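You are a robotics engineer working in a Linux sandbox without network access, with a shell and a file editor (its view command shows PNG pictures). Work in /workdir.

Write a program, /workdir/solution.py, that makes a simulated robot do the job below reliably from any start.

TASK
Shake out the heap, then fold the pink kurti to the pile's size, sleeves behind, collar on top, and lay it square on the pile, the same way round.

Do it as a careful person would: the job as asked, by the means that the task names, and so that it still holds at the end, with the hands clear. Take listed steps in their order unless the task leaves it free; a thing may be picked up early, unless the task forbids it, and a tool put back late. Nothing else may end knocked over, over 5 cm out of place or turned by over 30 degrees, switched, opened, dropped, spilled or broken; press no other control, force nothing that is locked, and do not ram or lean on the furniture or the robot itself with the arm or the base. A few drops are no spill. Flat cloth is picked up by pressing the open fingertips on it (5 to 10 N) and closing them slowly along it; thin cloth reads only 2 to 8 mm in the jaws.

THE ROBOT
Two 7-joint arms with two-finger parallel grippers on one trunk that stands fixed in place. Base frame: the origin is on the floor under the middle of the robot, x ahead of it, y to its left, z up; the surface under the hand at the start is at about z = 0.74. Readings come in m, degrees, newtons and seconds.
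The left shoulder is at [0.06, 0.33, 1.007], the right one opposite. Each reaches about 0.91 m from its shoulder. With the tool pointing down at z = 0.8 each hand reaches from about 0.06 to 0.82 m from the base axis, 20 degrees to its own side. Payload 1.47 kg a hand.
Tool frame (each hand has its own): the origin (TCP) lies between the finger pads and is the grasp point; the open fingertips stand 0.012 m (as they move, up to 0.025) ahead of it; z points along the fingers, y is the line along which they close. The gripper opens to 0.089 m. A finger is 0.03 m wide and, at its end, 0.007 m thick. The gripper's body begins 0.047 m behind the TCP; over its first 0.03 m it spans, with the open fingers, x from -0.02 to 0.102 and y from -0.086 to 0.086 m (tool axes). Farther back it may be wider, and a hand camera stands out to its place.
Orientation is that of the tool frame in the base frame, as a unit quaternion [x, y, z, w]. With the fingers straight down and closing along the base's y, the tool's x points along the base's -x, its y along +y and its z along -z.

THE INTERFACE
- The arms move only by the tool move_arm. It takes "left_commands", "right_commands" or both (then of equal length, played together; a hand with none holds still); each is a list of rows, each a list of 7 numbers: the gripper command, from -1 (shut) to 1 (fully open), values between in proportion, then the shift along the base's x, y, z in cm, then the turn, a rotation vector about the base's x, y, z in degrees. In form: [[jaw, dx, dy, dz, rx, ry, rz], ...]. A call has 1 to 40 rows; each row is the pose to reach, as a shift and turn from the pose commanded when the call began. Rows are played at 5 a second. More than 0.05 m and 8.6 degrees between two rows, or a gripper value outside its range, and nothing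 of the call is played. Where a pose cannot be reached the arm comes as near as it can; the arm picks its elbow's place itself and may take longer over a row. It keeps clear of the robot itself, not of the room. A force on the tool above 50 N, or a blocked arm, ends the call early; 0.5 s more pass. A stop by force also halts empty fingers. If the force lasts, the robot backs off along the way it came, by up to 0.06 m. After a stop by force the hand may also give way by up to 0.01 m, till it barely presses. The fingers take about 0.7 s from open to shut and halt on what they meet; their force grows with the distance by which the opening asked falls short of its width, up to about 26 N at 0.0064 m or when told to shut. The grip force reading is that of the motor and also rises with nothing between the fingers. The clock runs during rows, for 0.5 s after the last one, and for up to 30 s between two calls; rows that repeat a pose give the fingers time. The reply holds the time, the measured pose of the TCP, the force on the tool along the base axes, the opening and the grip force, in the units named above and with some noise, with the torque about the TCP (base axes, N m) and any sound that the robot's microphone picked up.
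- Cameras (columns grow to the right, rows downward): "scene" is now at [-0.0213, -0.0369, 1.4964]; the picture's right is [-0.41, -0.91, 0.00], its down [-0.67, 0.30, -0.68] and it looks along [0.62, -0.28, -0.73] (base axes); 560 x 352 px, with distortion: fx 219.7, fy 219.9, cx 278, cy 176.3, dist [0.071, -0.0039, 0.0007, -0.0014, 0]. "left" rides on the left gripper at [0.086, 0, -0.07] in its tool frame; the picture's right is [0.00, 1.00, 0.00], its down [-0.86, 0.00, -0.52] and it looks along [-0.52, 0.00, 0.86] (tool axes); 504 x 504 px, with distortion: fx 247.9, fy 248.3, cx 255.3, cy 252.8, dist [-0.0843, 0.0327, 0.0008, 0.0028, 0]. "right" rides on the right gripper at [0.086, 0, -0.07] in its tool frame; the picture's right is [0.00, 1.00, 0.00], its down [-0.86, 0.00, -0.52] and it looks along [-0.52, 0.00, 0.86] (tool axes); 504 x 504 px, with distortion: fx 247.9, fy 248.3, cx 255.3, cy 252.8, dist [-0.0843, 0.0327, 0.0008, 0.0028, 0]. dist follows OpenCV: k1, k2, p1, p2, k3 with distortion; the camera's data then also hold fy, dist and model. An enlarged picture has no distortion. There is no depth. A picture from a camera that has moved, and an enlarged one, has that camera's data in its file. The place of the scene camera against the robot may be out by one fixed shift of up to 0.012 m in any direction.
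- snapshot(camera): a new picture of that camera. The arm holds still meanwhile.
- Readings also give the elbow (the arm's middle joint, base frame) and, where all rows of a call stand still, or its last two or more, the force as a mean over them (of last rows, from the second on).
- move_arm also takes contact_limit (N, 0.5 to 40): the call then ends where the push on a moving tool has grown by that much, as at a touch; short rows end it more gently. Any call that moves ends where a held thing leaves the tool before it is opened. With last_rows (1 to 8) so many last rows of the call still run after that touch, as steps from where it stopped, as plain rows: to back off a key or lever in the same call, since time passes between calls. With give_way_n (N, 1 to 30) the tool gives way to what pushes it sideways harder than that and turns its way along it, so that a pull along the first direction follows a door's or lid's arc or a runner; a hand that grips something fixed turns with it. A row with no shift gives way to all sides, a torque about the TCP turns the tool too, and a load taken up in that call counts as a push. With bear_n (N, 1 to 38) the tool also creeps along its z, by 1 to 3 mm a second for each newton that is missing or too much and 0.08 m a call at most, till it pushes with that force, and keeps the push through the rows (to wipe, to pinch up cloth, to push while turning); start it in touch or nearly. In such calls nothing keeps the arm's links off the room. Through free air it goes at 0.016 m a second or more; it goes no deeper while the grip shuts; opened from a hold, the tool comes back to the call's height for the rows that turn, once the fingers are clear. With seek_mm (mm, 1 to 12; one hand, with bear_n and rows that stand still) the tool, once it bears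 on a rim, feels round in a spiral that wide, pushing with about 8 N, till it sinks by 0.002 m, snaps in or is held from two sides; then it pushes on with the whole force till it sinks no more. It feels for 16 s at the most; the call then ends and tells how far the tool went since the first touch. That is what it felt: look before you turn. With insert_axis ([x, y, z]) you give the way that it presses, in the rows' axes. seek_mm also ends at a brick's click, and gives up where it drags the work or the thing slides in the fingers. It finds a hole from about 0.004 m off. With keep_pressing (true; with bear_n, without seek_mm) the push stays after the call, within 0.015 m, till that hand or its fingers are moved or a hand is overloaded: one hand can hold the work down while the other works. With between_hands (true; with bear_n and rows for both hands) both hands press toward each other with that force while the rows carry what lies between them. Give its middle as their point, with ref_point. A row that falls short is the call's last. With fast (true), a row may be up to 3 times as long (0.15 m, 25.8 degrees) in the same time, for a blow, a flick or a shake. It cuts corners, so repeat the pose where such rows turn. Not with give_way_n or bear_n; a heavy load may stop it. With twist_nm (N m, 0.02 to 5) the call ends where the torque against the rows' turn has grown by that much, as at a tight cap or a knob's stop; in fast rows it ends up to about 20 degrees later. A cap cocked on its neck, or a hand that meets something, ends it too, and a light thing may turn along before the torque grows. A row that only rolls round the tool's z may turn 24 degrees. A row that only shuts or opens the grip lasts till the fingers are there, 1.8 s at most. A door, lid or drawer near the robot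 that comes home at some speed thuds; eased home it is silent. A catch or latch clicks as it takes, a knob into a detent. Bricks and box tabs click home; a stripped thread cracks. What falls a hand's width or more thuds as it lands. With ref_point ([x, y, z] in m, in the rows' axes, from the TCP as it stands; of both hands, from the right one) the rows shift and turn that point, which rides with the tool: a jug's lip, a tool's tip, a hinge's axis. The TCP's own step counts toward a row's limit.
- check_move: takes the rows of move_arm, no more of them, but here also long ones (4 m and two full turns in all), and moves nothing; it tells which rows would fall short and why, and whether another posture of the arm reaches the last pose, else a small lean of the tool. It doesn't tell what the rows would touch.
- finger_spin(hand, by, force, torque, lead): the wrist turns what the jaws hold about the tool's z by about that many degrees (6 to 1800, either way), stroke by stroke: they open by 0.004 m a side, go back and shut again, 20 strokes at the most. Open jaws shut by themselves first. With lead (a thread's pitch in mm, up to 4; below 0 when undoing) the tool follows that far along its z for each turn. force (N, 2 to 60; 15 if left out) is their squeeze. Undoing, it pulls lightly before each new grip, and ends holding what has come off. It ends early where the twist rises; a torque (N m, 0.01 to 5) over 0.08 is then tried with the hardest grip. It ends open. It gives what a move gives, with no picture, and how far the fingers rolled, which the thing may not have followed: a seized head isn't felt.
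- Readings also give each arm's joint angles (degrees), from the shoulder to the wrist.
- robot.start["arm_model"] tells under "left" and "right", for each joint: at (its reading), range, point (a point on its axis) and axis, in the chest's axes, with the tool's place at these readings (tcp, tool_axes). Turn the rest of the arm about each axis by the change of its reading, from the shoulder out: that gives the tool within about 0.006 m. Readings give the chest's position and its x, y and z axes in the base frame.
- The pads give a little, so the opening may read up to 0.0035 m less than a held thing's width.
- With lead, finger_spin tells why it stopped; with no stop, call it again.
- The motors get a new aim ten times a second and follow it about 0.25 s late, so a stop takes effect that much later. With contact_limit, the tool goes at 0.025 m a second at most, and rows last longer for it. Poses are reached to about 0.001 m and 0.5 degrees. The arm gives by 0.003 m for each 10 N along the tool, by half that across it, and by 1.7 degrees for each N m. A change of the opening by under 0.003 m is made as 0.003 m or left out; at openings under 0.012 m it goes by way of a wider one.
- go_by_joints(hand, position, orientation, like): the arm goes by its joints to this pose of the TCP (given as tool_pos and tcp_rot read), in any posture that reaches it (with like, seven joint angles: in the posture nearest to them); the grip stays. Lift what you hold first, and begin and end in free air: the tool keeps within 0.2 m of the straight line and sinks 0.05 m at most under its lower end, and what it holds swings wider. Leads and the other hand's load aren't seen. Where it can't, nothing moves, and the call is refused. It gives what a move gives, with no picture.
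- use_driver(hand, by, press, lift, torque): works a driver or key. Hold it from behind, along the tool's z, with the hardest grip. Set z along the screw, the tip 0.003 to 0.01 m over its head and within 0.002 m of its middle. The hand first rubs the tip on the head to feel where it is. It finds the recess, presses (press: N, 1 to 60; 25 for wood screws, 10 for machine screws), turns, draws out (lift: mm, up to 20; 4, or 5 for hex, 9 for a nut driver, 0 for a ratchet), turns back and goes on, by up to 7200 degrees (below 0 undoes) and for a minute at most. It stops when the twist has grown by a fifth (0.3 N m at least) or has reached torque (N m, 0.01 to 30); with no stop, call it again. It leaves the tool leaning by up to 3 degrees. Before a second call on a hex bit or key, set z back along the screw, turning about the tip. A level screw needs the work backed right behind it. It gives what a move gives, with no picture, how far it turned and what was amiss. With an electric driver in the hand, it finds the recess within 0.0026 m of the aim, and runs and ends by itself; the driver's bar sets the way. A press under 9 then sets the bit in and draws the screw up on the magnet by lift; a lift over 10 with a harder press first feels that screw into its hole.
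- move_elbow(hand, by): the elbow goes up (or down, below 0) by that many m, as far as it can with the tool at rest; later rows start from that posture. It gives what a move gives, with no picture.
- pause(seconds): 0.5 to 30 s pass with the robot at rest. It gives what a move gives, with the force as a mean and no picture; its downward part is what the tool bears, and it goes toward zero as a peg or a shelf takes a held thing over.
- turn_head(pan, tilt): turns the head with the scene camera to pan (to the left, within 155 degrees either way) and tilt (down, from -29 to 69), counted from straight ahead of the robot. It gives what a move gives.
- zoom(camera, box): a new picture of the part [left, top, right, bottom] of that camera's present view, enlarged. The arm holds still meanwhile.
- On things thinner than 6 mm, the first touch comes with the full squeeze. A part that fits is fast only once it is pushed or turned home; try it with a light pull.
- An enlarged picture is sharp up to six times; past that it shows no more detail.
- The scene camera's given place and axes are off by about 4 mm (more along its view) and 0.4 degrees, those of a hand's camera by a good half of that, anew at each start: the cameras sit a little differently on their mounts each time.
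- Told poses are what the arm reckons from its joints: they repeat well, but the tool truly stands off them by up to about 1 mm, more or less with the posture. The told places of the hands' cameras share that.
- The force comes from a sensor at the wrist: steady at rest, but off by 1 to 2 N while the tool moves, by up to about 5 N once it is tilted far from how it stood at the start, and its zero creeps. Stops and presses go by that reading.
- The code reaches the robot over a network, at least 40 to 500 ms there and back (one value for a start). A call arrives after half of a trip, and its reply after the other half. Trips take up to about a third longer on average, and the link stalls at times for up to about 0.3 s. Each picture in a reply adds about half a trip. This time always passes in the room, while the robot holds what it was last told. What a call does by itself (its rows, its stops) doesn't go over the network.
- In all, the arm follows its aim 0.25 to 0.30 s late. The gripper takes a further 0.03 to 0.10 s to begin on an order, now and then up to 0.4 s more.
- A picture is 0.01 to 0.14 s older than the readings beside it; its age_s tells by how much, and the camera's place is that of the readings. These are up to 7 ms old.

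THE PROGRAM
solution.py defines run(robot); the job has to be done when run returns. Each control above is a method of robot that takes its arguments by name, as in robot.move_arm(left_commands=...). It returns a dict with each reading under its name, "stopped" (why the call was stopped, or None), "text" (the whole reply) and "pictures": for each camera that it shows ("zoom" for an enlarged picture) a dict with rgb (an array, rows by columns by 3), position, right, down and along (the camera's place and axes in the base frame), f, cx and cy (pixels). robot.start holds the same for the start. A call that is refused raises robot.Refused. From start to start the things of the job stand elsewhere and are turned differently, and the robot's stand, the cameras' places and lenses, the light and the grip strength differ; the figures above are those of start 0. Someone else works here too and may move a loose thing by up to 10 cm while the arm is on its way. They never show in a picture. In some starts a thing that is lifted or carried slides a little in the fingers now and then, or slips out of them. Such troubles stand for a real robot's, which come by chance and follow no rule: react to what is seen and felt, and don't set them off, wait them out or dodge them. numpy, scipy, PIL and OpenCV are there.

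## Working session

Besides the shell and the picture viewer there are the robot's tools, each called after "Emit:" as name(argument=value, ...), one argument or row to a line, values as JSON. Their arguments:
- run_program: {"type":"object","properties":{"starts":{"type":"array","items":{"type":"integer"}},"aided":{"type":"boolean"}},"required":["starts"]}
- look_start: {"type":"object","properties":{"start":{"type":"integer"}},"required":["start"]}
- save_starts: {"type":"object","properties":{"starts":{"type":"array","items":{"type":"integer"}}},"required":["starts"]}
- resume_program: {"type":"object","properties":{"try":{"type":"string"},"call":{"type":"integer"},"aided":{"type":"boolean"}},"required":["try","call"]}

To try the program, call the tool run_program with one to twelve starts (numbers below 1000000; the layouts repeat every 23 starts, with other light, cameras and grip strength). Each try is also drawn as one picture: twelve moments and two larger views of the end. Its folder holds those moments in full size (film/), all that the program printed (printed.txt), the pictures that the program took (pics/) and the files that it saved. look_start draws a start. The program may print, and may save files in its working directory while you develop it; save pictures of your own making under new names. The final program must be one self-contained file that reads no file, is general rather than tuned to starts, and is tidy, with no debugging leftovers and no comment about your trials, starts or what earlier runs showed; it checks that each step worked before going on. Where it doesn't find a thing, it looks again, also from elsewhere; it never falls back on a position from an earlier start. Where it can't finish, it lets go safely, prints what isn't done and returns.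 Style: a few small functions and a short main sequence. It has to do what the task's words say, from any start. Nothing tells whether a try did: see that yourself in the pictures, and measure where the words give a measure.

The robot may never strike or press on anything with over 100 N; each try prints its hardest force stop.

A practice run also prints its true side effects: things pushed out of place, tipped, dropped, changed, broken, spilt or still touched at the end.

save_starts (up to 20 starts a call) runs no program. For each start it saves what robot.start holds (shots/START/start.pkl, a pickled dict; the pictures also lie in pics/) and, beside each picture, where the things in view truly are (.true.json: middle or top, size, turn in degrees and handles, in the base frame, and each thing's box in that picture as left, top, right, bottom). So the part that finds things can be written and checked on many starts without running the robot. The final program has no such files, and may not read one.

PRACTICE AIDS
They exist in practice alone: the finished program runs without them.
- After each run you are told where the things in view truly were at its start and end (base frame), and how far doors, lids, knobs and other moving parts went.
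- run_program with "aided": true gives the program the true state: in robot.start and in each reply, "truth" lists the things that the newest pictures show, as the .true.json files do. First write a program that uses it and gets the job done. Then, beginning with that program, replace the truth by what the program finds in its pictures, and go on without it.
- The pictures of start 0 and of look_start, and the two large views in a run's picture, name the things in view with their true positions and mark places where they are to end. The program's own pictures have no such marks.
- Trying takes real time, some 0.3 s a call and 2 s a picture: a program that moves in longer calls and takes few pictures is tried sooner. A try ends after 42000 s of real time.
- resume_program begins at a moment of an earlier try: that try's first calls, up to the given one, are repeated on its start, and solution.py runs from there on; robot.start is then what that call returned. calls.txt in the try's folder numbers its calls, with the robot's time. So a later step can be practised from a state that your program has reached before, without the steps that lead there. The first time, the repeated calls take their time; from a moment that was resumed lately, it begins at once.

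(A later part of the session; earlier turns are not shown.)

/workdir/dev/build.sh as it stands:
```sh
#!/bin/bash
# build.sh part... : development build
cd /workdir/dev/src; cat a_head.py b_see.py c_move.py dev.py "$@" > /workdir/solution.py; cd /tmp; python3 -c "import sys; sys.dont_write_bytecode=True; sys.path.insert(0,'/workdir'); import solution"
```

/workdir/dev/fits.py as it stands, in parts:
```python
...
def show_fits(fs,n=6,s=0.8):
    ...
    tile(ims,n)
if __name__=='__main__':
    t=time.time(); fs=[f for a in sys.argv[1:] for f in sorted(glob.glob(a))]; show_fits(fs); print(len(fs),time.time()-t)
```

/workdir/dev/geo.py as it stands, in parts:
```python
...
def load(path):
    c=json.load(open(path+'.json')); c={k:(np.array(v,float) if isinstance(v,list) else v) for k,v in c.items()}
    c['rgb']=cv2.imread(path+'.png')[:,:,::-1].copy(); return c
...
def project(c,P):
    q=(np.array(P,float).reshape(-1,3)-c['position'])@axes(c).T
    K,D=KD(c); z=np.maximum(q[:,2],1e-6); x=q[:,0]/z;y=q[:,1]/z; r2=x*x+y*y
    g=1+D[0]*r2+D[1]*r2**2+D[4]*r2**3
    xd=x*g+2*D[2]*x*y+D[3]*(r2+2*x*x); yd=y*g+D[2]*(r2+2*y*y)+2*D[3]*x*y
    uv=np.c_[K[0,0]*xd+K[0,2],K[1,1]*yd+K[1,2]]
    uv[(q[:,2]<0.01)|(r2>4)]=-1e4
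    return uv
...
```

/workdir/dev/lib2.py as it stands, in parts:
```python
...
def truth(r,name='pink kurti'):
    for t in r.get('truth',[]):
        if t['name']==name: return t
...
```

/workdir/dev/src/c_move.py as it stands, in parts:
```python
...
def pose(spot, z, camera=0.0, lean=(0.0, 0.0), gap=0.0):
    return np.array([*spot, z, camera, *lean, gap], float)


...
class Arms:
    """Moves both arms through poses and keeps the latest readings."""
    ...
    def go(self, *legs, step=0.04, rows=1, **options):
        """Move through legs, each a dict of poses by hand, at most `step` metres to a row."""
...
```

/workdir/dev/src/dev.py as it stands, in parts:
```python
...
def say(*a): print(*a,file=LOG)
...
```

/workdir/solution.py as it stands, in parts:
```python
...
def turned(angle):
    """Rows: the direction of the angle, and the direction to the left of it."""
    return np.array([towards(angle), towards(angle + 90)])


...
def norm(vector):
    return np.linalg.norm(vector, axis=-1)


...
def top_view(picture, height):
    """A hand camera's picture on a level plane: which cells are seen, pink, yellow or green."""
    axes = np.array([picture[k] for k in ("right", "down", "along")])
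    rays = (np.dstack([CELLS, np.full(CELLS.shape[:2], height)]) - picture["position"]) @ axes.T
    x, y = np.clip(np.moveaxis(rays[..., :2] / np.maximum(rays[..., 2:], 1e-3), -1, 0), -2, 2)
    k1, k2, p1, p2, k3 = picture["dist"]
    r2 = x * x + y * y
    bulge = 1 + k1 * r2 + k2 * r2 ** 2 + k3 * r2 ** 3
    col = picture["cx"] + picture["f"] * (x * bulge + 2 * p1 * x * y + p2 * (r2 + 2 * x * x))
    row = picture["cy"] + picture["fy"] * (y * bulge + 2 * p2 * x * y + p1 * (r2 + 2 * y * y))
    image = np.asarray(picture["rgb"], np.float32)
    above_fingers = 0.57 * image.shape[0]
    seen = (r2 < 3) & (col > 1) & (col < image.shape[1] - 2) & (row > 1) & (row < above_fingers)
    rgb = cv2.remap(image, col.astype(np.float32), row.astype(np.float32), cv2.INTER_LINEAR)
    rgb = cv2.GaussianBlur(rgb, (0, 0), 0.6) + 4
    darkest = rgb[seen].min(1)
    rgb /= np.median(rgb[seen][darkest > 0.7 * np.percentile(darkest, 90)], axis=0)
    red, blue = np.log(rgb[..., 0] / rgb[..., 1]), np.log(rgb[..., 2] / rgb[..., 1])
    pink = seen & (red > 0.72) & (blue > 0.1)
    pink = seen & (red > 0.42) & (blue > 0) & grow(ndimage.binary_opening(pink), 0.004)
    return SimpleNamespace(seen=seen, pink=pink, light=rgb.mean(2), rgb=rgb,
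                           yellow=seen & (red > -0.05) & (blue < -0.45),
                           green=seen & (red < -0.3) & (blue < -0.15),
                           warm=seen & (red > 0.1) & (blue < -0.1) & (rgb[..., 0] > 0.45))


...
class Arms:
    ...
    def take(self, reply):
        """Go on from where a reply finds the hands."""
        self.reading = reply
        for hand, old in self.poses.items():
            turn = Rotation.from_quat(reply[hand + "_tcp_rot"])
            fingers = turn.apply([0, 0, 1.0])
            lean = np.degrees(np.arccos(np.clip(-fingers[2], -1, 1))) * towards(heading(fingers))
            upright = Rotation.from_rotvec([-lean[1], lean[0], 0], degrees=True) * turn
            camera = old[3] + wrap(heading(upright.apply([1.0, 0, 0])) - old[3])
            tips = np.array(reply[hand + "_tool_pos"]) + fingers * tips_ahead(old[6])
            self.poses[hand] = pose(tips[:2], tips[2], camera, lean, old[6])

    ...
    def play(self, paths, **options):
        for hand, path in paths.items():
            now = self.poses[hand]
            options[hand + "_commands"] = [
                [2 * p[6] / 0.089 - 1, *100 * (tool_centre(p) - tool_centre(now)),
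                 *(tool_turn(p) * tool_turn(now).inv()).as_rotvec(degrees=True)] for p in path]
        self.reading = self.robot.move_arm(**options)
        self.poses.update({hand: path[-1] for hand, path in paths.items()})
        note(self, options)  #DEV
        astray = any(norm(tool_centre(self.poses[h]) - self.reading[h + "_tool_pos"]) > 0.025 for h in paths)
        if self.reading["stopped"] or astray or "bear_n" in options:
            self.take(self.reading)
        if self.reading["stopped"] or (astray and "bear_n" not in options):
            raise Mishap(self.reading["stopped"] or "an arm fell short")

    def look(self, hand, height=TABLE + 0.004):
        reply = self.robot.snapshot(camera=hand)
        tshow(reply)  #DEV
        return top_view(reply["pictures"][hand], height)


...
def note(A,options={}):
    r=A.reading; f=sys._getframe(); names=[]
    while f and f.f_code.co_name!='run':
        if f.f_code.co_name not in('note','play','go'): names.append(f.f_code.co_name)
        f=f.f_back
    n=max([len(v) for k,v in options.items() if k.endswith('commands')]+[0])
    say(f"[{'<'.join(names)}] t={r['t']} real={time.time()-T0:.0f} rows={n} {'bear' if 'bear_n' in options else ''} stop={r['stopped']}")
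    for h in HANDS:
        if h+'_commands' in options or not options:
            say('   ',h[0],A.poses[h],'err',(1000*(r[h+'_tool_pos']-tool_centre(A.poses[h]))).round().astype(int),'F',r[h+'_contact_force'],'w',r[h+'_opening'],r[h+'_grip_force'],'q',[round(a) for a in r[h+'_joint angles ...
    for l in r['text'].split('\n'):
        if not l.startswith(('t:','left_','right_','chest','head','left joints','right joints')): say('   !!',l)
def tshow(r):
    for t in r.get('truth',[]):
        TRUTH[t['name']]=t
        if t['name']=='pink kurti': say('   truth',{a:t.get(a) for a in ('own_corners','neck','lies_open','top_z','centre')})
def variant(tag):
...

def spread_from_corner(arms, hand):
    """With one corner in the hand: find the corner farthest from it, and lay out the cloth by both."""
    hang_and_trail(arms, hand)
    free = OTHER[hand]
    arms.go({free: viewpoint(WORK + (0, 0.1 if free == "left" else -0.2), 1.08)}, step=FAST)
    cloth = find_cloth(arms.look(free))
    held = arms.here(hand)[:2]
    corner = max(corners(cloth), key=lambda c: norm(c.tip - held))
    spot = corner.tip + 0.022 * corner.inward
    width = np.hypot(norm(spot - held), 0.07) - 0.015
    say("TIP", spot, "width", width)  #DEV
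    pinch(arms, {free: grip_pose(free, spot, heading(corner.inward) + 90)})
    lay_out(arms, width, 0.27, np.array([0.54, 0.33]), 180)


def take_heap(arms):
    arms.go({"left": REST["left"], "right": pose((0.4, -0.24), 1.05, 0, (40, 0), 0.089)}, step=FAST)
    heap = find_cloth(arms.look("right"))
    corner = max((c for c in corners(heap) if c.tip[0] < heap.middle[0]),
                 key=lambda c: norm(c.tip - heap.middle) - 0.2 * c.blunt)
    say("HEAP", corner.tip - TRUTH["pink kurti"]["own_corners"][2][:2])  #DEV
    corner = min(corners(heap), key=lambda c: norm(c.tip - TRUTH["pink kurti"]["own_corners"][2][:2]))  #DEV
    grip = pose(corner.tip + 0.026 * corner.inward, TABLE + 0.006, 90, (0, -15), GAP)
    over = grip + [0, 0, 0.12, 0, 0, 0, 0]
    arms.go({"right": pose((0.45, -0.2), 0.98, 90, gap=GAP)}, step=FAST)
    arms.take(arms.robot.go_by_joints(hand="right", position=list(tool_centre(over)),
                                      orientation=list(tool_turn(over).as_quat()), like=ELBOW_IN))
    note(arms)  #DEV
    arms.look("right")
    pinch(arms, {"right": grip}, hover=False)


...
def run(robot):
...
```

```bash
cd /workdir; cat > dev/mock.py <<'E'
import sys,os,pickle,json,numpy as np,cv2,importlib.util
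from scipy.spatial.transform import Rotation as Rot
sys.path.insert(0,'/workdir/dev'); import geo,kin
class Refused(Exception): pass
class Mock:
    Refused=Refused
    def __init__(s,S,start=0,shapes=None):
        s.S=S; s.start=pickle.load(open(f'/workdir/shots/{start}/start.pkl','rb')); s.r=dict(s.start); s.t=0; s.shapes=shapes; s.n=0
        s.truth=s.start['truth']=json.load(open(f'/workdir/shots/{start}/pics/000_scene.true.json'))['things']
        s.q={h:np.array(s.r[h+'_joint angles']) for h in S.HANDS}
    def reply(s): s.r=dict(s.r,t=round(s.t,1),text='',stopped=None,pictures={}); return s.r
    def turn_head(s,**k): return s.reply()
    def pause(s,seconds): s.t+=seconds; return s.reply()
    def move_elbow(s,**k): return s.reply()
    def go_by_joints(s,hand,position,orientation,like=None):
        s.q[hand],e=kin.ik(hand,np.array(position),Rot.from_quat(orientation).as_matrix(),like,200)
        s.r=dict(s.r); s.r[hand+'_tool_pos']=list(position); s.r[hand+'_tcp_rot']=list(orientation); s.t+=2; return s.reply()
    def move_arm(s,fast=False,**k):
        json.dumps(k); s.r=dict(s.r); m=3 if fast else 1
        assert not(fast and 'bear_n' in k)
        for h in s.S.HANDS:
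            if h+'_commands' not in k: continue
            rows=np.array(k[h+'_commands']); assert len(rows)<=40 and abs(rows[:,0]).max()<=1
            p0=np.array(s.r[h+'_tool_pos']); R0=Rot.from_quat(s.r[h+'_tcp_rot']); p,R=p0,R0
            for row in rows:
                p1=p0+row[1:4]/100; R1=Rot.from_rotvec(row[4:],degrees=True)*R0
                d=np.linalg.norm(p1-p); a=np.degrees((R1*R.inv()).magnitude())
                if d>0.05*m or a>8.6*m: print('ROW LIMIT',h,round(d,3),round(a,1),fast,sys._getframe(3).f_code.co_name)
                p,R=p1,R1
                s.q[h],e=kin.ik(h,p,R.as_matrix(),s.q[h],20)
                if e>0.004: print('REACH',h,p.round(2),round(e,3),s.q[h].round(),sys._getframe(3).f_code.co_name)
            s.r[h+'_tool_pos']=list(p); s.r[h+'_tcp_rot']=list(R.as_quat()); s.r[h+'_opening']=max(0.004,(rows[-1,0]+1)/2*0.089); s.r[h+'_grip_force']=20.; s.r[h+'_joint angles']=list(s.q[h])
        s.t+=0.2*len(rows)+0.8
        return s.reply()
    def snapshot(s,camera):
        R=Rot.from_quat(s.r[camera+'_tcp_rot']); c=dict(s.start['pictures'][camera]); S=s.S
        c['position']=s.r[camera+'_tool_pos']+R.apply([0.086,0,-0.07]); c['right'],c['down'],c['along']=R.apply([[0,1,0],[-0.856,0,-0.517],[-0.517,0,0.856]])
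        im=np.full((504,504,3),190,np.uint8)
        def poly(pts,col,z=0.744):
            pts=np.array(pts); pts=np.vstack([np.linspace(a,b,12) for a,b in zip(pts,np.roll(pts,-1,0))])
            uv=geo.project(c,np.c_[pts,np.full(len(pts),z)]); uv=uv[uv[:,0]>-5000]
            if len(uv)>2: cv2.fillPoly(im,[uv.astype(np.int32)],col)
        k,y=s.truth[0],s.truth[1]
        T=S.turned(y['yaw']+90); box=np.array([(-.115,-.095),(.1,-.095),(.115,-.05),(.115,.05),(.1,.095),(-.115,.095)])
        poly(y['centre'][:2]+box@T,(200,150,30),0.782); poly(y['centre'][:2]+np.array([(.06,-.04),(.11,-.05),(.11,.05),(.06,.04)])@T,(150,110,20),0.782)
        s.n+=1; s.t+=0.3
        for sh in s.shapes(s,camera,sys._getframe(2)): poly(sh,(170,50,85))
        return dict(pictures={camera:dict(c,rgb=im)},truth=s.truth)
def shapes(s,camera,frame):
    names=[]
    while frame: names.append(frame.f_code.co_name); frame=frame.f_back
    k=s.truth[0]; c=np.array(k['centre'][:2]); H=s.S.HALF
    if 'take_heap' in names or s.n<2: return [[np.array(k['own_corners'][2][:2])-(0.015,0),c+(0,-0.08),c+(0.08,0),c+(0,0.08)]]
    if 'spread_from_corner' in names: return [[(0.42,0.45),(0.5,0.3),(0.42,0.05),(0.36,0.3)]]
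    if 'finish' in names: return [np.array([(0,-.095),(0.42,-.095),(0.42,.095),(0,.095)])@s.S.turned(-6)+(0.24,0.33)]
    return [np.vstack([H,H[-2:0:-1]*(1,-1)])@s.S.turned(-6)+(0.24,0.33)]
if __name__=='__main__':
    os.makedirs('/tmp/mock',exist_ok=True); os.chdir('/tmp/mock'); sys.dont_write_bytecode=True
    for v in map(int,sys.argv[1:]):
        sp=importlib.util.spec_from_file_location('sol','/workdir/solution.py'); S=importlib.util.module_from_spec(sp); sp.loader.exec_module(S)
        S.variant=lambda tag:v
        m=Mock(S,v%23,shapes); S.run(m); print('variant',v,'t',round(m.t)); os.system("grep -A12 -E 'CRASH|MISHAP' log.txt")
E
python3 dev/mock.py 0 3 4 7 2>&1 | head -60
```

```text
variant 0 t 91
variant 3 t 83
variant 4 t 91
variant 7 t 83
```

Emit:
run_program(
  starts=[0,2,5,7,10,11,12,13,15,17,19,21],
  aided=true,
)

```text
start 0: the program ran to its end; ended at 13 s after 10 calls; force stops 0; side effects: none; picture: runs/010_start0/film.png
truly, at the start (base frame, m): pink kurti middle [0.662, -0.377, 0.772], its own corners (two of the hem, then the upper outer ends) [[0.661, -0.298, 0.741], [0.666, -0.371, 0.741], [0.562, -0.422, 0.741], [0.742, -0.326, 0.741]], the middle of its top edge [0.636, -0.46, 0.745], 21% lying open; folded yellow kurti middle [0.389, -0.077, 0.771], turned -81.0 degrees; folded green kurti middle [0.4, -0.066, 0.75], turned -83.0 degrees
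truly, at the end (base frame, m): pink kurti middle [0.662, -0.378, 0.771], its own corners (two of the hem, then the upper outer ends) [[0.662, -0.298, 0.741], [0.666, -0.371, 0.741], [0.56, -0.423, 0.741], [0.742, -0.326, 0.741]], the middle of its top edge [0.635, -0.46, 0.745], 20% lying open; folded yellow kurti middle [0.389, -0.077, 0.771], turned -81.0 degrees; folded green kurti middle [0.4, -0.066, 0.75], turned -83.0 degrees; pearl thread middle [0.657, 0.663, 0.745]

start 2: the program ran to its end; ended at 27 s after 11 calls; force stops 0; side effects: none; picture: runs/010_start2/film.png
truly, at the start (base frame, m): pink kurti middle [0.681, -0.305, 0.772], its own corners (two of the hem, then the upper outer ends) [[0.673, -0.226, 0.741], [0.685, -0.298, 0.741], [0.585, -0.358, 0.741], [0.756, -0.246, 0.741]], the middle of its top edge [0.662, -0.389, 0.745], 21% lying open; folded yellow kurti middle [0.401, -0.092, 0.771], turned -89.0 degrees; folded green kurti middle [0.412, -0.088, 0.75], turned -92.0 degrees
truly, at the end (base frame, m): pink kurti middle [0.682, -0.305, 0.771], its own corners (two of the hem, then the upper outer ends) [[0.673, -0.226, 0.741], [0.685, -0.298, 0.741], [0.585, -0.359, 0.741], [0.756, -0.246, 0.741]], the middle of its top edge [0.662, -0.39, 0.745], 21% lying open; teal end bead middle [0.585, 0.761, 0.749], turned 90.0 degrees; pearl thread middle [0.658, 0.663, 0.745]

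start 5: the program ran to its end; ended at 39 s after 11 calls; force stops 0; side effects: none; picture: runs/010_start5/film.png
truly, at the start (base frame, m): pink kurti middle [0.686, -0.347, 0.772], its own corners (two of the hem, then the upper outer ends) [[0.666, -0.27, 0.741], [0.688, -0.34, 0.741], [0.599, -0.415, 0.741], [0.75, -0.278, 0.741]], the middle of its top edge [0.68, -0.434, 0.745], 21% lying open; folded yellow kurti middle [0.443, -0.08, 0.771], turned -64.0 degrees; folded green kurti middle [0.45, -0.075, 0.75], turned -67.0 degrees
truly, at the end (base frame, m): pink kurti middle [0.686, -0.347, 0.771], its own corners (two of the hem, then the upper outer ends) [[0.666, -0.27, 0.741], [0.688, -0.34, 0.741], [0.597, -0.415, 0.743], [0.75, -0.278, 0.741]], the middle of its top edge [0.679, -0.435, 0.745], 21% lying open; teal end bead middle [0.585, 0.761, 0.749], turned 90.0 degrees; pearl thread middle [0.657, 0.663, 0.745]

start 7: the program ran to its end; ended at 19 s after 9 calls; force stops 0; side effects: none; picture: runs/010_start7/film.png
truly, at the start (base frame, m): pink kurti middle [0.648, -0.333, 0.772], its own corners (two of the hem, then the upper outer ends) [[0.666, -0.256, 0.741], [0.653, -0.328, 0.741], [0.54, -0.354, 0.741], [0.737, -0.302, 0.741]], the middle of its top edge [0.603, -0.408, 0.745], 20% lying open; folded yellow kurti middle [0.425, -0.099, 0.771], turned -61.0 degrees; folded green kurti middle [0.431, -0.094, 0.75], turned -64.0 degrees
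truly, at the end (base frame, m): pink kurti middle [0.455, -0.22, 0.782], its own corners (two of the hem, then the upper outer ends) [[0.522, -0.224, 0.742], [0.425, -0.185, 0.783], [0.539, -0.176, 0.746], [0.371, -0.231, 0.761]], the middle of its top edge [0.47, -0.116, 0.784], 22% lying open; pearl thread middle [0.657, 0.663, 0.745]

start 10: the program ran to its end; ended at 30 s after 11 calls; force stops 0; side effects: none; picture: runs/010_start10/film.png
truly, at the start (base frame, m): pink kurti middle [0.663, -0.378, 0.772], its own corners (two of the hem, then the upper outer ends) [[0.656, -0.299, 0.741], [0.667, -0.371, 0.741], [0.567, -0.431, 0.741], [0.738, -0.32, 0.741]], the middle of its top edge [0.644, -0.462, 0.745], 20% lying open; folded yellow kurti middle [0.433, -0.093, 0.771], turned -109.0 degrees; folded green kurti middle [0.442, -0.091, 0.75], turned -111.0 degrees
truly, at the end (base frame, m): pink kurti middle [0.663, -0.378, 0.771], its own corners (two of the hem, then the upper outer ends) [[0.656, -0.299, 0.741], [0.666, -0.371, 0.741], [0.565, -0.431, 0.743], [0.738, -0.32, 0.741]], the middle of its top edge [0.643, -0.463, 0.745], 20% lying open; teal end bead middle [0.585, 0.761, 0.749], turned 90.0 degrees; pearl thread middle [0.658, 0.663, 0.745]

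start 11: the program ran to its end; ended at 27 s after 10 calls; force stops 0; side effects: none; picture: runs/010_start11/film.png
truly, at the start (base frame, m): pink kurti middle [0.686, -0.285, 0.772], its own corners (two of the hem, then the upper outer ends) [[0.654, -0.212, 0.741], [0.687, -0.277, 0.741], [0.61, -0.365, 0.741], [0.739, -0.206, 0.741]], the middle of its top edge [0.693, -0.371, 0.745], 21% lying open; folded yellow kurti middle [0.399, -0.14, 0.771], turned -100.0 degrees; folded green kurti middle [0.409, -0.143, 0.75], turned -102.0 degrees
truly, at the end (base frame, m): pink kurti middle [0.431, 0.14, 0.768], its own corners (two of the hem, then the upper outer ends) [[0.527, 0.084, 0.742], [0.417, 0.147, 0.742], [0.343, 0.118, 0.741], [0.481, 0.127, 0.741]], the middle of its top edge [0.427, 0.184, 0.745], 20% lying open; teal end bead middle [0.585, 0.761, 0.749], turned 90.0 degrees; pearl thread middle [0.658, 0.663, 0.745]

start 12: the program ran to its end; ended at 32 s after 12 calls; force stops 0; side effects: none; picture: runs/010_start12/film.png
truly, at the start (base frame, m): pink kurti middle [0.563, -0.361, 0.772], its own corners (two of the hem, then the upper outer ends) [[0.567, -0.282, 0.741], [0.567, -0.355, 0.741], [0.459, -0.399, 0.741], [0.646, -0.315, 0.741]], the middle of its top edge [0.531, -0.442, 0.745], 20% lying open; folded yellow kurti middle [0.417, -0.139, 0.771], turned -77.0 degrees; folded green kurti middle [0.427, -0.127, 0.75], turned -79.0 degrees
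truly, at the end (base frame, m): pink kurti middle [0.404, 0.344, 0.76], its own corners (two of the hem, then the upper outer ends) [[0.45, 0.425, 0.741], [0.42, 0.425, 0.793], [0.402, 0.214, 0.761], [0.375, 0.412, 0.741]], the middle of its top edge [0.44, 0.366, 0.772], 25% lying open; folded yellow kurti middle [0.417, -0.139, 0.771], turned -77.0 degrees; folded green kurti middle [0.427, -0.127, 0.75], turned -79.0 degrees; pearl thread middle [0.658, 0.663, 0.745]

start 13: the program ran to its end; ended at 42 s after 11 calls; force stops 0; side effects: none; picture: runs/010_start13/film.png
truly, at the start (base frame, m): pink kurti middle [0.607, -0.357, 0.772], its own corners (two of the hem, then the upper outer ends) [[0.605, -0.278, 0.741], [0.611, -0.351, 0.741], [0.507, -0.404, 0.741], [0.686, -0.305, 0.741]], the middle of its top edge [0.582, -0.441, 0.745], 21% lying open; folded yellow kurti middle [0.444, -0.09, 0.771], turned -82.0 degrees; folded green kurti middle [0.455, -0.079, 0.75], turned -85.0 degrees
truly, at the end (base frame, m): pink kurti middle [0.607, -0.358, 0.771], its own corners (two of the hem, then the upper outer ends) [[0.605, -0.278, 0.741], [0.611, -0.351, 0.741], [0.505, -0.404, 0.745], [0.686, -0.305, 0.741]], the middle of its top edge [0.581, -0.441, 0.745], 21% lying open; teal end bead middle [0.585, 0.761, 0.749], turned 90.0 degrees; pearl thread middle [0.658, 0.663, 0.745]

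start 15: the program ran to its end; ended at 77 s after 35 calls; force stops 0; side effects: child kurti is still touched; picture: runs/010_start15/film.png
truly, at the start (base frame, m): pink kurti middle [0.697, -0.318, 0.772], its own corners (two of the hem, then the upper outer ends) [[0.693, -0.238, 0.741], [0.701, -0.311, 0.741], [0.599, -0.367, 0.741], [0.774, -0.263, 0.741]], the middle of its top edge [0.675, -0.402, 0.745], 20% lying open; folded yellow kurti middle [0.438, -0.096, 0.771], turned -80.0 degrees; folded green kurti middle [0.449, -0.084, 0.75], turned -82.0 degrees
truly, at the end (base frame, m): pink kurti middle [0.39, 0.52, 0.835], its own corners (two of the hem, then the upper outer ends) [[0.346, 0.465, 0.747], [0.451, 0.507, 0.742], [0.345, 0.438, 0.741], [0.435, 0.52, 1.059]], the middle of its top edge [0.412, 0.545, 0.849], 18% lying open; folded yellow kurti middle [0.438, -0.096, 0.771], turned -80.0 degrees; folded green kurti middle [0.449, -0.084, 0.75], turned -82.0 degrees; pearl thread middle [0.657, 0.663, 0.745]; teal end bead middle [0.585, 0.761, 0.749], turned 90.0 degrees

start 17: the program ran to its end; ended at 27 s after 11 calls; force stops 0; side effects: none; picture: runs/010_start17/film.png
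truly, at the start (base frame, m): pink kurti middle [0.661, -0.354, 0.772], its own corners (two of the hem, then the upper outer ends) [[0.676, -0.276, 0.741], [0.666, -0.348, 0.741], [0.554, -0.378, 0.741], [0.749, -0.319, 0.741]], the middle of its top edge [0.619, -0.43, 0.745], 21% lying open; folded yellow kurti middle [0.39, -0.119, 0.771], turned -108.0 degrees; folded green kurti middle [0.399, -0.117, 0.75], turned -110.0 degrees
truly, at the end (base frame, m): pink kurti middle [0.662, -0.354, 0.771], its own corners (two of the hem, then the upper outer ends) [[0.676, -0.276, 0.741], [0.666, -0.348, 0.741], [0.552, -0.378, 0.741], [0.749, -0.319, 0.741]], the middle of its top edge [0.619, -0.43, 0.745], 20% lying open; teal end bead middle [0.585, 0.761, 0.749], turned 90.0 degrees; pearl thread middle [0.657, 0.663, 0.745]

start 19: the program ran to its end; ended at 38 s after 10 calls; force stops 0; side effects: none; picture: runs/010_start19/film.png
truly, at the start (base frame, m): pink kurti middle [0.644, -0.366, 0.772], its own corners (two of the hem, then the upper outer ends) [[0.652, -0.287, 0.741], [0.648, -0.36, 0.741], [0.539, -0.4, 0.741], [0.728, -0.324, 0.741]], the middle of its top edge [0.608, -0.446, 0.745], 21% lying open; folded yellow kurti middle [0.36, -0.107, 0.771], turned -91.0 degrees; folded green kurti middle [0.37, -0.105, 0.75], turned -94.0 degrees
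truly, at the end (base frame, m): pink kurti middle [0.383, 0.511, 0.765], its own corners (two of the hem, then the upper outer ends) [[0.42, 0.353, 0.742], [0.393, 0.513, 0.742], [0.435, 0.646, 0.741], [0.341, 0.389, 0.741]], the middle of its top edge [0.429, 0.546, 0.742], 27% lying open; teal end bead middle [0.585, 0.761, 0.749], turned 90.0 degrees; pearl thread middle [0.657, 0.663, 0.745]

start 21: the program ran to its end; ended at 17 s after 10 calls; force stops 0; side effects: none; picture: runs/010_start21/film.png
truly, at the start (base frame, m): pink kurti middle [0.699, -0.352, 0.772], its own corners (two of the hem, then the upper outer ends) [[0.706, -0.273, 0.741], [0.703, -0.346, 0.741], [0.594, -0.386, 0.741], [0.783, -0.31, 0.741]], the middle of its top edge [0.664, -0.432, 0.745], 20% lying open; folded yellow kurti middle [0.433, -0.093, 0.771], turned -104.0 degrees; folded green kurti middle [0.442, -0.094, 0.75], turned -107.0 degrees
truly, at the end (base frame, m): pink kurti middle [0.697, -0.353, 0.77], its own corners (two of the hem, then the upper outer ends) [[0.706, -0.273, 0.741], [0.701, -0.346, 0.741], [0.589, -0.389, 0.742], [0.783, -0.31, 0.741]], the middle of its top edge [0.662, -0.433, 0.745], 21% lying open; teal end bead middle [0.635, 0.761, 0.749], turned 90.0 degrees
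```

```bash
cd /workdir; for d in runs/010_*; do echo $d $(grep -h -E "HEAP|PINCH|HOLD|MISHAP|CRASH" $d/log.txt | cut -c1-110 | tr '\n' '|'); done; for s in 0 5 13; do grep -v truth runs/010_start$s/log.txt | sed -n '8,30p' | cut -c1-220; done
```

```text
runs/010_start0 HEAP [-0.014 -0. ]|PINCH C {'right': (0.0, 20.8, 0.0)}|MISHAP stopped in row 3 (right hand): the held thing left the tool; the commanded pose is now the measured one|
runs/010_start10 HEAP [-0.013 -0.001]|PINCH B {'right': (0.0, 22.6, 0.0)}|HOLD {'right': (0.0, 22.3)}|MISHAP the cloth is not in the fingers|
runs/010_start11 HEAP [-0.012 -0.007]|PINCH B {'right': (0.0016, 5.0, -0.2)}|MISHAP stopped in row 13 (right hand): the held thing left the tool; the commanded pose is now the measured on|
runs/010_start12 HEAP [-0.015 0.003]|PINCH B {'right': (0.0016, 27.9, 0.0)}|HOLD {'right': (0.0008, 27.6)}|MISHAP stopped in row 8 (right hand): the held thing left the tool; the commanded pose is now the measured one|
runs/010_start13 HEAP [-0.015 0. ]|PINCH A {'right': (0.0, 0.0, -0.2)}|HOLD {'right': (0.0, 0.0)}|MISHAP the cloth is not in the fingers|
runs/010_start15 HEAP [-0.011 0.005]|PINCH D {'right': (0.0017, 27.6, 6.4)}|HOLD {'right': (0.0017, 27.6)}|HOLD {'right': (0.0017, 27.7)}|PINCH D {'left': (0.0041, 9.4, 7.2)}|HOLD {'left': (0.0037, 7.9), 'right': (0.0017, 27.5)}|HOLD {'left': (0.0041, 8.4), 'right': (0.0017, 27.4)}|PINCH D {'left': (0.0051, 28.2, 7.0)}|HOLD {'left': (0.0048, 27.5)}|HOLD {'left': (0.0048, 27.0)}|PINCH D {'right': (0.0, 20.8, 0.1)}|HOLD {'left': (0.0048, 27.7), 'right': (0.0, 20.6)}|MISHAP the cloth is not in the fingers|
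runs/010_start17 HEAP [-0.014 0.004]|PINCH C {'right': (0.0008, 0.0, 0.6)}|HOLD {'right': (0.0, 22.5)}|MISHAP the cloth is not in the fingers|
runs/010_start19 HEAP [-0.015 0.002]|PINCH A {'right': (0.0017, 8.7, 0.2)}|MISHAP stopped in row 15 (right hand): the held thing left the tool; the commanded pose is now the measured on|
runs/010_start2 HEAP [-0.015 -0.002]|PINCH C {'right': (0.0011, 0.1, 0.0)}|HOLD {'right': (0.0, 22.4)}|MISHAP the cloth is not in the fingers|
runs/010_start21 HEAP [-0.014 0.004]|PINCH D {'right': (0.0, 16.3, 6.8)}|HOLD {'right': (0.0, 16.3)}|MISHAP the cloth is not in the fingers|
runs/010_start5 HEAP [-0.013 -0.003]|PINCH A {'right': (0.0004, 0.1, 0.0)}|HOLD {'right': (0.0004, 0.1)}|MISHAP the cloth is not in the fingers|
runs/010_start7 HEAP [-0.012 0.006]|PINCH D {'right': (0.0011, 4.6, 7.7)}|MISHAP stopped in row 10 (right hand): the held thing left the tool; the commanded pose is now the measured on|
    r [ 0.45 -0.2   0.98 90.    0.    0.    0.04] err [0 0 0] F [0.1, 0.0, 0.1] w 0.0396 0.0 q [12, -12, 6, 124, 2, 69, -73] el [ 0.05 -0.33  1.3 ]
[take_heap] t=8.9 real=6 rows=0  stop=None
    l [ 0.302  0.659  0.981 19.697 -0.074 -0.245  0.089] err [0 0 0] F [0.2, -0.1, -0.2] w 0.0888 0.1 q [-27, -14, -25, 126, -6, 67, -29] el [0.03 0.34 1.3 ]
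    r [  0.574  -0.421   0.865  89.918  -0.254 -14.702   0.04 ] err [0 0 0] F [0.1, 0.1, 0.0] w 0.0396 0.0 q [36, 19, -43, 114, -3, 51, -94] el [ 0.19 -0.28  1.27]
[pinch<take_heap] t=10.3 real=12 rows=3  stop=None
    r [  0.574  -0.422   0.754  90.      0.    -15.      0.04 ] err [-1  0  1] F [-0.2, -0.2, 0.2] w 0.0396 0.0 q [31, 32, -37, 118, 6, 35, -96] el [ 0.24 -0.26  1.23]
[pinch<take_heap] t=11.1 real=22 rows=1 bear stop=None
    r [  0.574  -0.422   0.754  90.      0.    -15.      0.04 ] err [ 0 -1 -2] F [0.1, -0.1, 0.1] w 0.0401 0.0 q [31, 32, -37, 118, 6, 35, -96] el [ 0.24 -0.26  1.23]
[pinch<take_heap] t=12.3 real=37 rows=1  stop=None
    r [  0.574  -0.423   0.752  89.918   0.07  -15.366   0.   ] err [0 0 0] F [0.1, 0.0, 0.0] w 0.0 20.8 q [31, 32, -37, 118, 6, 35, -96] el [ 0.24 -0.26  1.23]
PINCH C {'right': (0.0, 20.8, 0.0)}
[hang_and_trail<spread_from_corner] t=13.4 real=45 rows=15  stop=stopped in row 3 (right hand): the held thing left the tool; the commanded pose is now the measured one
    l [ 0.3    0.66   0.98  20.     0.     0.     0.089] err [ 3 -1  1] F [0.2, -0.3, 0.0] w 0.0888 0.0 q [-27, -14, -25, 126, -6, 67, -29] el [0.03 0.34 1.3 ]
    r [ 0.4    0.44   1.23  50.    28.275 64.035  0.   ] err [ 158 -778 -309] F [-0.2, 0.0, -0.3] w 0.0 21.5 q [46, 8, -45, 117, -11, 57, -82] el [ 0.14 -0.3   1.29]
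   !! stopped in row 3 (right hand): the held thing left the tool; the commanded pose is now the measured one
MISHAP stopped in row 3 (right hand): the held thing left the tool; the commanded pose is now the measured one
    r [ 0.45 -0.2   0.98 90.    0.    0.    0.04] err [0 0 1] F [-0.4, 0.5, -0.1] w 0.04 0.0 q [22, -13, -4, 124, -1, 68, -71] el [ 0.05 -0.34  1.3 ]
[take_heap] t=8.4 real=5 rows=0  stop=None
    l [ 0.301  0.659  0.98  20.149  0.093  0.133  0.089] err [0 0 0] F [0.2, 0.1, -0.3] w 0.0888 0.1 q [-24, -14, -27, 126, -7, 67, -28] el [0.02 0.34 1.3 ]
    r [  0.612  -0.412   0.866  90.082   0.011 -14.782   0.04 ] err [0 0 0] F [0.2, 0.5, -0.5] w 0.04 0.0 q [38, 28, -47, 105, 7, 54, -99] el [ 0.22 -0.26  1.25]
[pinch<take_heap] t=9.7 real=10 rows=3  stop=None
    r [  0.611  -0.412   0.754  90.      0.    -15.      0.04 ] err [-1  0  0] F [0.0, 0.7, 0.4] w 0.04 0.1 q [33, 39, -40, 109, 13, 40, -100] el [ 0.26 -0.24  1.21]
[pinch<take_heap] t=10.5 real=16 rows=1 bear stop=None
    r [  0.611  -0.412   0.754  90.      0.    -15.      0.04 ] err [-1 -1 -2] F [-0.2, 0.2, 0.4] w 0.04 0.1 q [33, 39, -40, 109, 13, 40, -100] el [ 0.26 -0.24  1.21]
[pinch<take_heap] t=31.1 real=190 rows=4  stop=None
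    r [  0.611  -0.413   0.752  90.082   0.011 -15.286   0.   ] err [0 0 0] F [0.1, 0.5, 0.0] w 0.0004 0.1 q [33, 39, -40, 109, 13, 40, -100] el [ 0.26 -0.24  1.21]
PINCH A {'right': (0.0004, 0.1, 0.0)}
[hang_and_trail<spread_from_corner] t=35.6 real=196 rows=15  stop=None
    l [ 0.3    0.66   0.98  20.     0.     0.     0.089] err [-1  0  0] F [0.0, -0.3, -0.4] w 0.0888 0.0 q [-24, -14, -28, 126, -7, 67, -28] el [0.02 0.34 1.3 ]
    r [ 0.4    0.44   1.23  50.    28.275 64.035  0.   ] err [ 2 -1  2] F [-0.7, 0.1, -0.2] w 0.0004 0.0 q [80, 37, -21, 60, 30, 16, -2] el [ 0.12 -0.12  1.21]
[shake<hang_and_trail<spread_from_corner] t=38.9 real=198 rows=9  stop=None
    r [ 0.4    0.44   1.23  50.    28.275 64.035  0.   ] err [-1  0  0] F [-0.1, 0.1, -0.2] w 0.0004 0.1 q [81, 37, -23, 60, 31, 15, -2] el [ 0.11 -0.12  1.21]
HOLD {'right': (0.0004, 0.1)}
MISHAP the cloth is not in the fingers
    r [ 0.45 -0.2   0.98 90.    0.    0.    0.04] err [ 0 -1  0] F [-0.1, -0.2, -0.1] w 0.0395 0.1 q [20, -12, -1, 124, 0, 68, -71] el [ 0.05 -0.34  1.3 ]
[take_heap] t=10.5 real=7 rows=0  stop=None
    l [ 0.301  0.66   0.98  19.923  0.02  -0.113  0.089] err [0 0 0] F [0.1, 0.1, 0.0] w 0.0889 0.1 q [-24, -14, -28, 126, -7, 67, -28] el [0.03 0.34 1.3 ]
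    r [  0.518  -0.407   0.866  90.082  -0.071 -14.863   0.04 ] err [0 0 0] F [0.1, 0.1, 0.0] w 0.0395 0.1 q [60, 9, -65, 127, -9, 48, -88] el [ 0.13 -0.29  1.29]
[pinch<take_heap] t=12.4 real=13 rows=3  stop=None
    r [  0.518  -0.407   0.754  90.      0.    -15.      0.04 ] err [ 0 -1  0] F [0.0, -0.1, 0.1] w 0.0395 0.0 q [46, 27, -49, 131, 10, 30, -98] el [ 0.2  -0.24  1.25]
[pinch<take_heap] t=13.3 real=23 rows=1 bear stop=None
    r [  0.518  -0.407   0.754  90.      0.    -15.      0.04 ] err [ 0 -1 -3] F [0.8, 0.3, 0.6] w 0.0395 0.1 q [46, 27, -49, 131, 10, 30, -98] el [ 0.2  -0.24  1.25]
[pinch<take_heap] t=34.1 real=196 rows=4  stop=None
    r [  0.518  -0.408   0.751  90.      0.244 -15.195   0.   ] err [-1 -1  0] F [0.1, 0.0, -0.2] w 0.0 0.0 q [46, 27, -49, 132, 10, 30, -98] el [ 0.2  -0.24  1.25]
PINCH A {'right': (0.0, 0.0, -0.2)}
[hang_and_trail<spread_from_corner] t=38.8 real=203 rows=15  stop=None
    l [ 0.3    0.66   0.98  20.     0.     0.     0.089] err [-1  0  0] F [-0.1, 0.2, -0.2] w 0.0889 0.0 q [-24, -15, -28, 126, -7, 67, -28] el [0.02 0.34 1.3 ]
    r [ 0.4    0.44   1.23  50.    28.275 64.035  0.   ] err [ 1 -2  0] F [0.2, 0.2, 0.2] w 0.0 0.2 q [84, 38, -29, 60, 39, 17, -7] el [ 0.11 -0.12  1.21]
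[shake<hang_and_trail<spread_from_corner] t=42.1 real=205 rows=9  stop=None
    r [ 0.4    0.44   1.23  50.    28.275 64.035  0.   ] err [-1 -1  1] F [0.1, 0.2, 0.2] w 0.0 0.0 q [85, 38, -29, 60, 39, 17, -6] el [ 0.11 -0.12  1.21]
HOLD {'right': (0.0, 0.0)}
MISHAP the cloth is not in the fingers
```

```bash
cd /workdir; cat > dev/pinches.py <<'E'
import sys,glob,re
for d in sorted(glob.glob(f'runs/{sys.argv[1]}_*')):
    L=[l for l in open(d+'/log.txt').read().split('\n') if 'truth' not in l]; out=[]; t0=0
    for i,l in enumerate(L):
        if l.startswith('['):
            t=float(re.search(r't=([\d.]+)',l).group(1))
            if l.startswith('[pinch<'):
                s=' '.join('%s z%.4f F%s w%s g%s'%(m[0],float(m[1])+int(m[2])/1000,m[3],m[4],m[5]) for k in (1,2) for m in re.findall(r'^ +([lr]) \[ *\S+ +\S+ +(\S+) .*err \[.* (-?\d+)\] F \[.*, (\S+)\] w (\S+) (\S+)',L[i+k] if i+k<len(L) else ''))
                out.append('dt%.1f %s'%(t-t0,s))
            t0=t
        if l.startswith('PINCH'): print(d[9:],l.split('{')[0][6:],' | '.join(out[-int(sys.argv[2]):])); out=[]
        if l.startswith(('MISHAP','CRASH')): print('     ',l[:90])
E
python3 dev/pinches.py 010 2 | cut -c1-160; python3 - <<'E'
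import sys; sys.path.insert(0,'dev')
from fits import *
show_fits(sorted(glob.glob('runs/010_start15/pics/0[1-9]*.png')))
E
```

```text
start0 C  dt0.8 r z0.7520 F0.1 w0.0401 g0.0 | dt1.2 r z0.7520 F0.0 w0.0 g20.8
      MISHAP stopped in row 3 (right hand): the held thing left the tool; the commanded pose is 
start10 B  dt0.9 r z0.7510 F0.4 w0.0395 g0.2 | dt11.0 r z0.7550 F0.0 w0.0 g22.6
      MISHAP the cloth is not in the fingers
start11 B  dt0.9 r z0.7520 F-0.2 w0.0396 g0.0 | dt11.1 r z0.7550 F-0.2 w0.0016 g5.0
      MISHAP stopped in row 13 (right hand): the held thing left the tool; the commanded pose is
start12 B  dt0.8 r z0.7520 F0.1 w0.0397 g0.0 | dt11.1 r z0.7540 F0.0 w0.0016 g27.9
      MISHAP stopped in row 8 (right hand): the held thing left the tool; the commanded pose is 
start13 A  dt0.9 r z0.7510 F0.6 w0.0395 g0.1 | dt20.8 r z0.7510 F-0.2 w0.0 g0.0
      MISHAP the cloth is not in the fingers
start15 D  dt1.7 r z0.7530 F-0.2 w0.0401 g0.1 | dt1.9 r z0.7460 F6.4 w0.0017 g27.6
start15 D  dt1.9 l z0.7500 F0.2 w0.0401 g0.1 | dt5.6 l z0.7440 F7.2 w0.0041 g9.4
start15 D  
start15 D  dt1.9 r z0.7520 F0.6 w0.0405 g0.1 | dt1.3 r z0.7490 F0.1 w0.0 g20.8
      MISHAP the cloth is not in the fingers
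start17 C  dt1.1 r z0.7510 F0.4 w0.0395 g0.1 | dt5.9 r z0.7510 F0.6 w0.0008 g0.0
      MISHAP the cloth is not in the fingers
start19 A  dt1.0 r z0.7510 F0.2 w0.0396 g0.0 | dt20.7 r z0.7510 F0.2 w0.0017 g8.7
      MISHAP stopped in row 15 (right hand): the held thing left the tool; the commanded pose is
start2 C  dt1.2 r z0.7510 F0.4 w0.0396 g0.1 | dt5.9 r z0.7510 F0.0 w0.0011 g0.1
      MISHAP the cloth is not in the fingers
start21 D  dt1.6 r z0.7550 F-0.1 w0.04 g0.0 | dt1.8 r z0.7450 F6.8 w0.0 g16.3
      MISHAP the cloth is not in the fingers
start5 A  dt0.8 r z0.7520 F0.4 w0.04 g0.1 | dt20.6 r z0.7520 F0.0 w0.0004 g0.1
      MISHAP the cloth is not in the fingers
start7 D  dt1.3 r z0.7530 F0.7 w0.0395 g0.1 | dt5.6 r z0.7460 F7.7 w0.0011 g4.6
      MISHAP stopped in row 10 (right hand): the held thing left the tool; the commanded pose is
```

View /workdir/runs/010_start15/film.png

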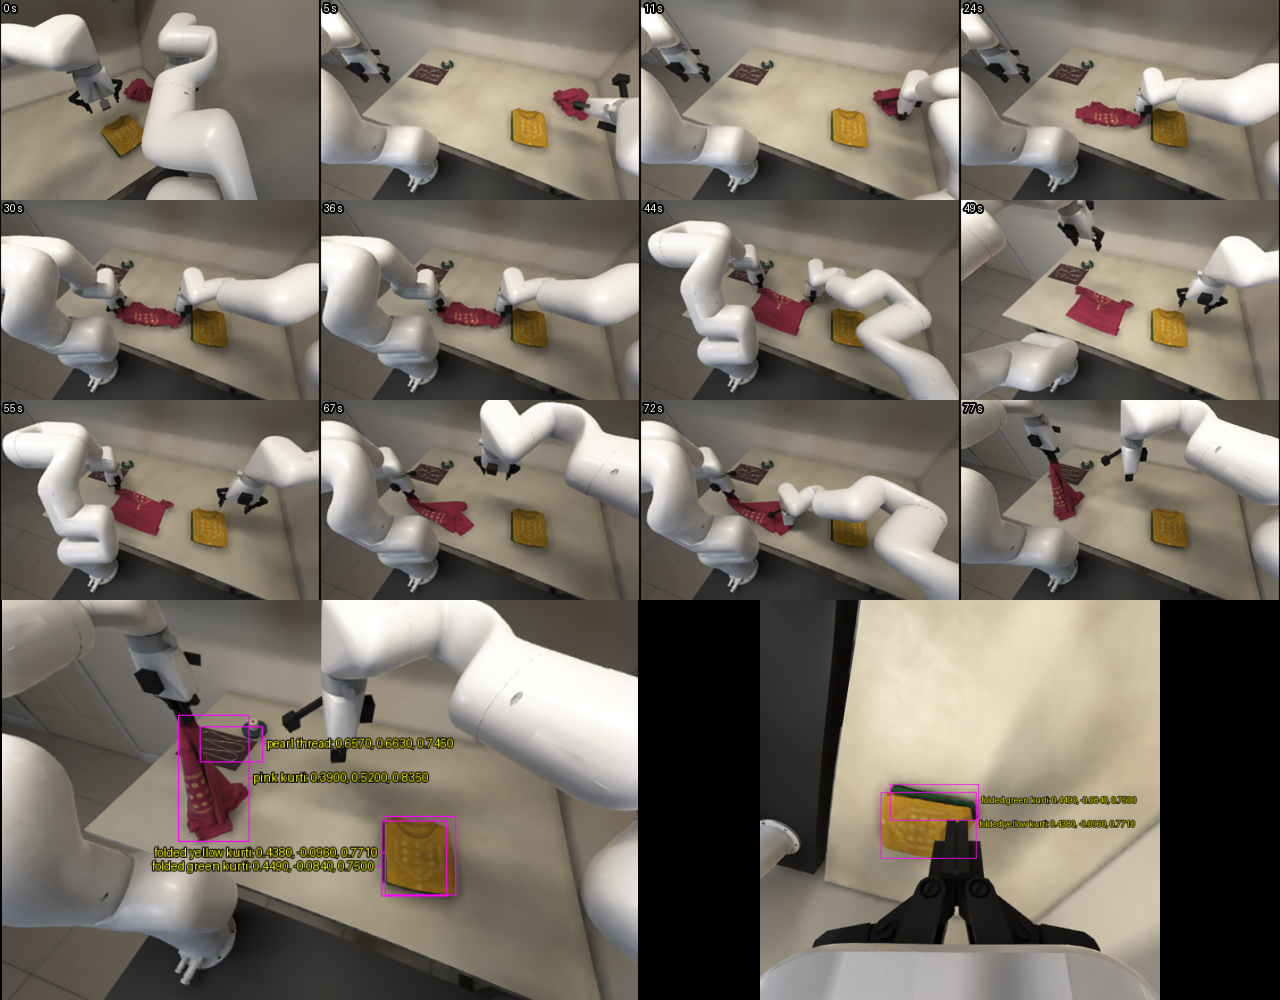

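```bash
cd /workdir; cat > dev/src/e11.py <<'E'
def run(robot):
    A=Arms(robot); j=lambda w:2*w/0.089-1
    def raw(tag,rows,**k):
        t=A.reading['t']; r=A.reading=robot.move_arm(left_commands=[[j(w),0,0,dz*100,0,0,0] for w,dz in rows],**k)
        extra=[l for l in r['text'].split('\n') if not l.startswith(('t:','left_','right_','chest','head'))]
        say('%-28s dt %.1f z %.4f F %.1f w %.4f g %.1f'%(tag,r['t']-t,r['left_tool_pos'][2],r['left_contact_force'][2],r['left_opening'],r['left_grip_force']),extra)
    A.go({'left':pose((0.42,0.3),0.80,0,gap=0.04)},step=0.12)
    for rep in range(2):
      for tag,rows in dict(one=[(0,0)],one_comp=[(0,0.001)],one_move=[(0,0.005)],three=[(0.027,0),(0.014,0),(0,0)],four_comp=[(0.03,0.0008),(0.02,0.001),(0.01,0.001),(0,0.0005)],four_move=[(0.03,0.004),(0.02,0),(0.01,0.004),(0,0)],rep=[(0,0)]*4).items():
        raw('air '+tag,rows); raw('   open',[(0.04,-rows[-1][1])])
    raw('down',[(0.04,-0.03),(0.04,-0.052)])
    for rep in range(2):
      for tag,rows in dict(one=[(0,0)],wait=[(0.04,0)]*4+[(0,0)],three=[(0.027,0),(0.014,0),(0,0)]).items():
        raw('table '+tag,rows,bear_n=7); raw('   up',[(0,0.008)]); raw('   open',[(0.04,0)])
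E
dev/build.sh e11.py
```

```text
(no output)
```

Emit:
run_program(
  starts=[2],
)

```text
start 2: the program ran to its end; ended at 78 s after 48 calls; force stops 0; side effects: none; picture: runs/011_start2/film.png
truly, at the start (base frame, m): pink kurti middle [0.681, -0.305, 0.772], its own corners (two of the hem, then the upper outer ends) [[0.673, -0.226, 0.741], [0.685, -0.298, 0.741], [0.585, -0.358, 0.741], [0.756, -0.246, 0.741]], the middle of its top edge [0.662, -0.389, 0.745], 21% lying open; folded yellow kurti middle [0.401, -0.092, 0.771], turned -89.0 degrees; folded green kurti middle [0.412, -0.088, 0.75], turned -92.0 degrees
truly, at the end (base frame, m): pink kurti middle [0.681, -0.305, 0.772], its own corners (two of the hem, then the upper outer ends) [[0.673, -0.226, 0.741], [0.685, -0.298, 0.741], [0.585, -0.358, 0.741], [0.756, -0.246, 0.741]], the middle of its top edge [0.662, -0.389, 0.745], 21% lying open; folded green kurti middle [0.412, -0.088, 0.75], turned -92.0 degrees; folded yellow kurti middle [0.401, -0.092, 0.771], turned -89.0 degrees; pearl thread middle [0.658, 0.663, 0.745]
```

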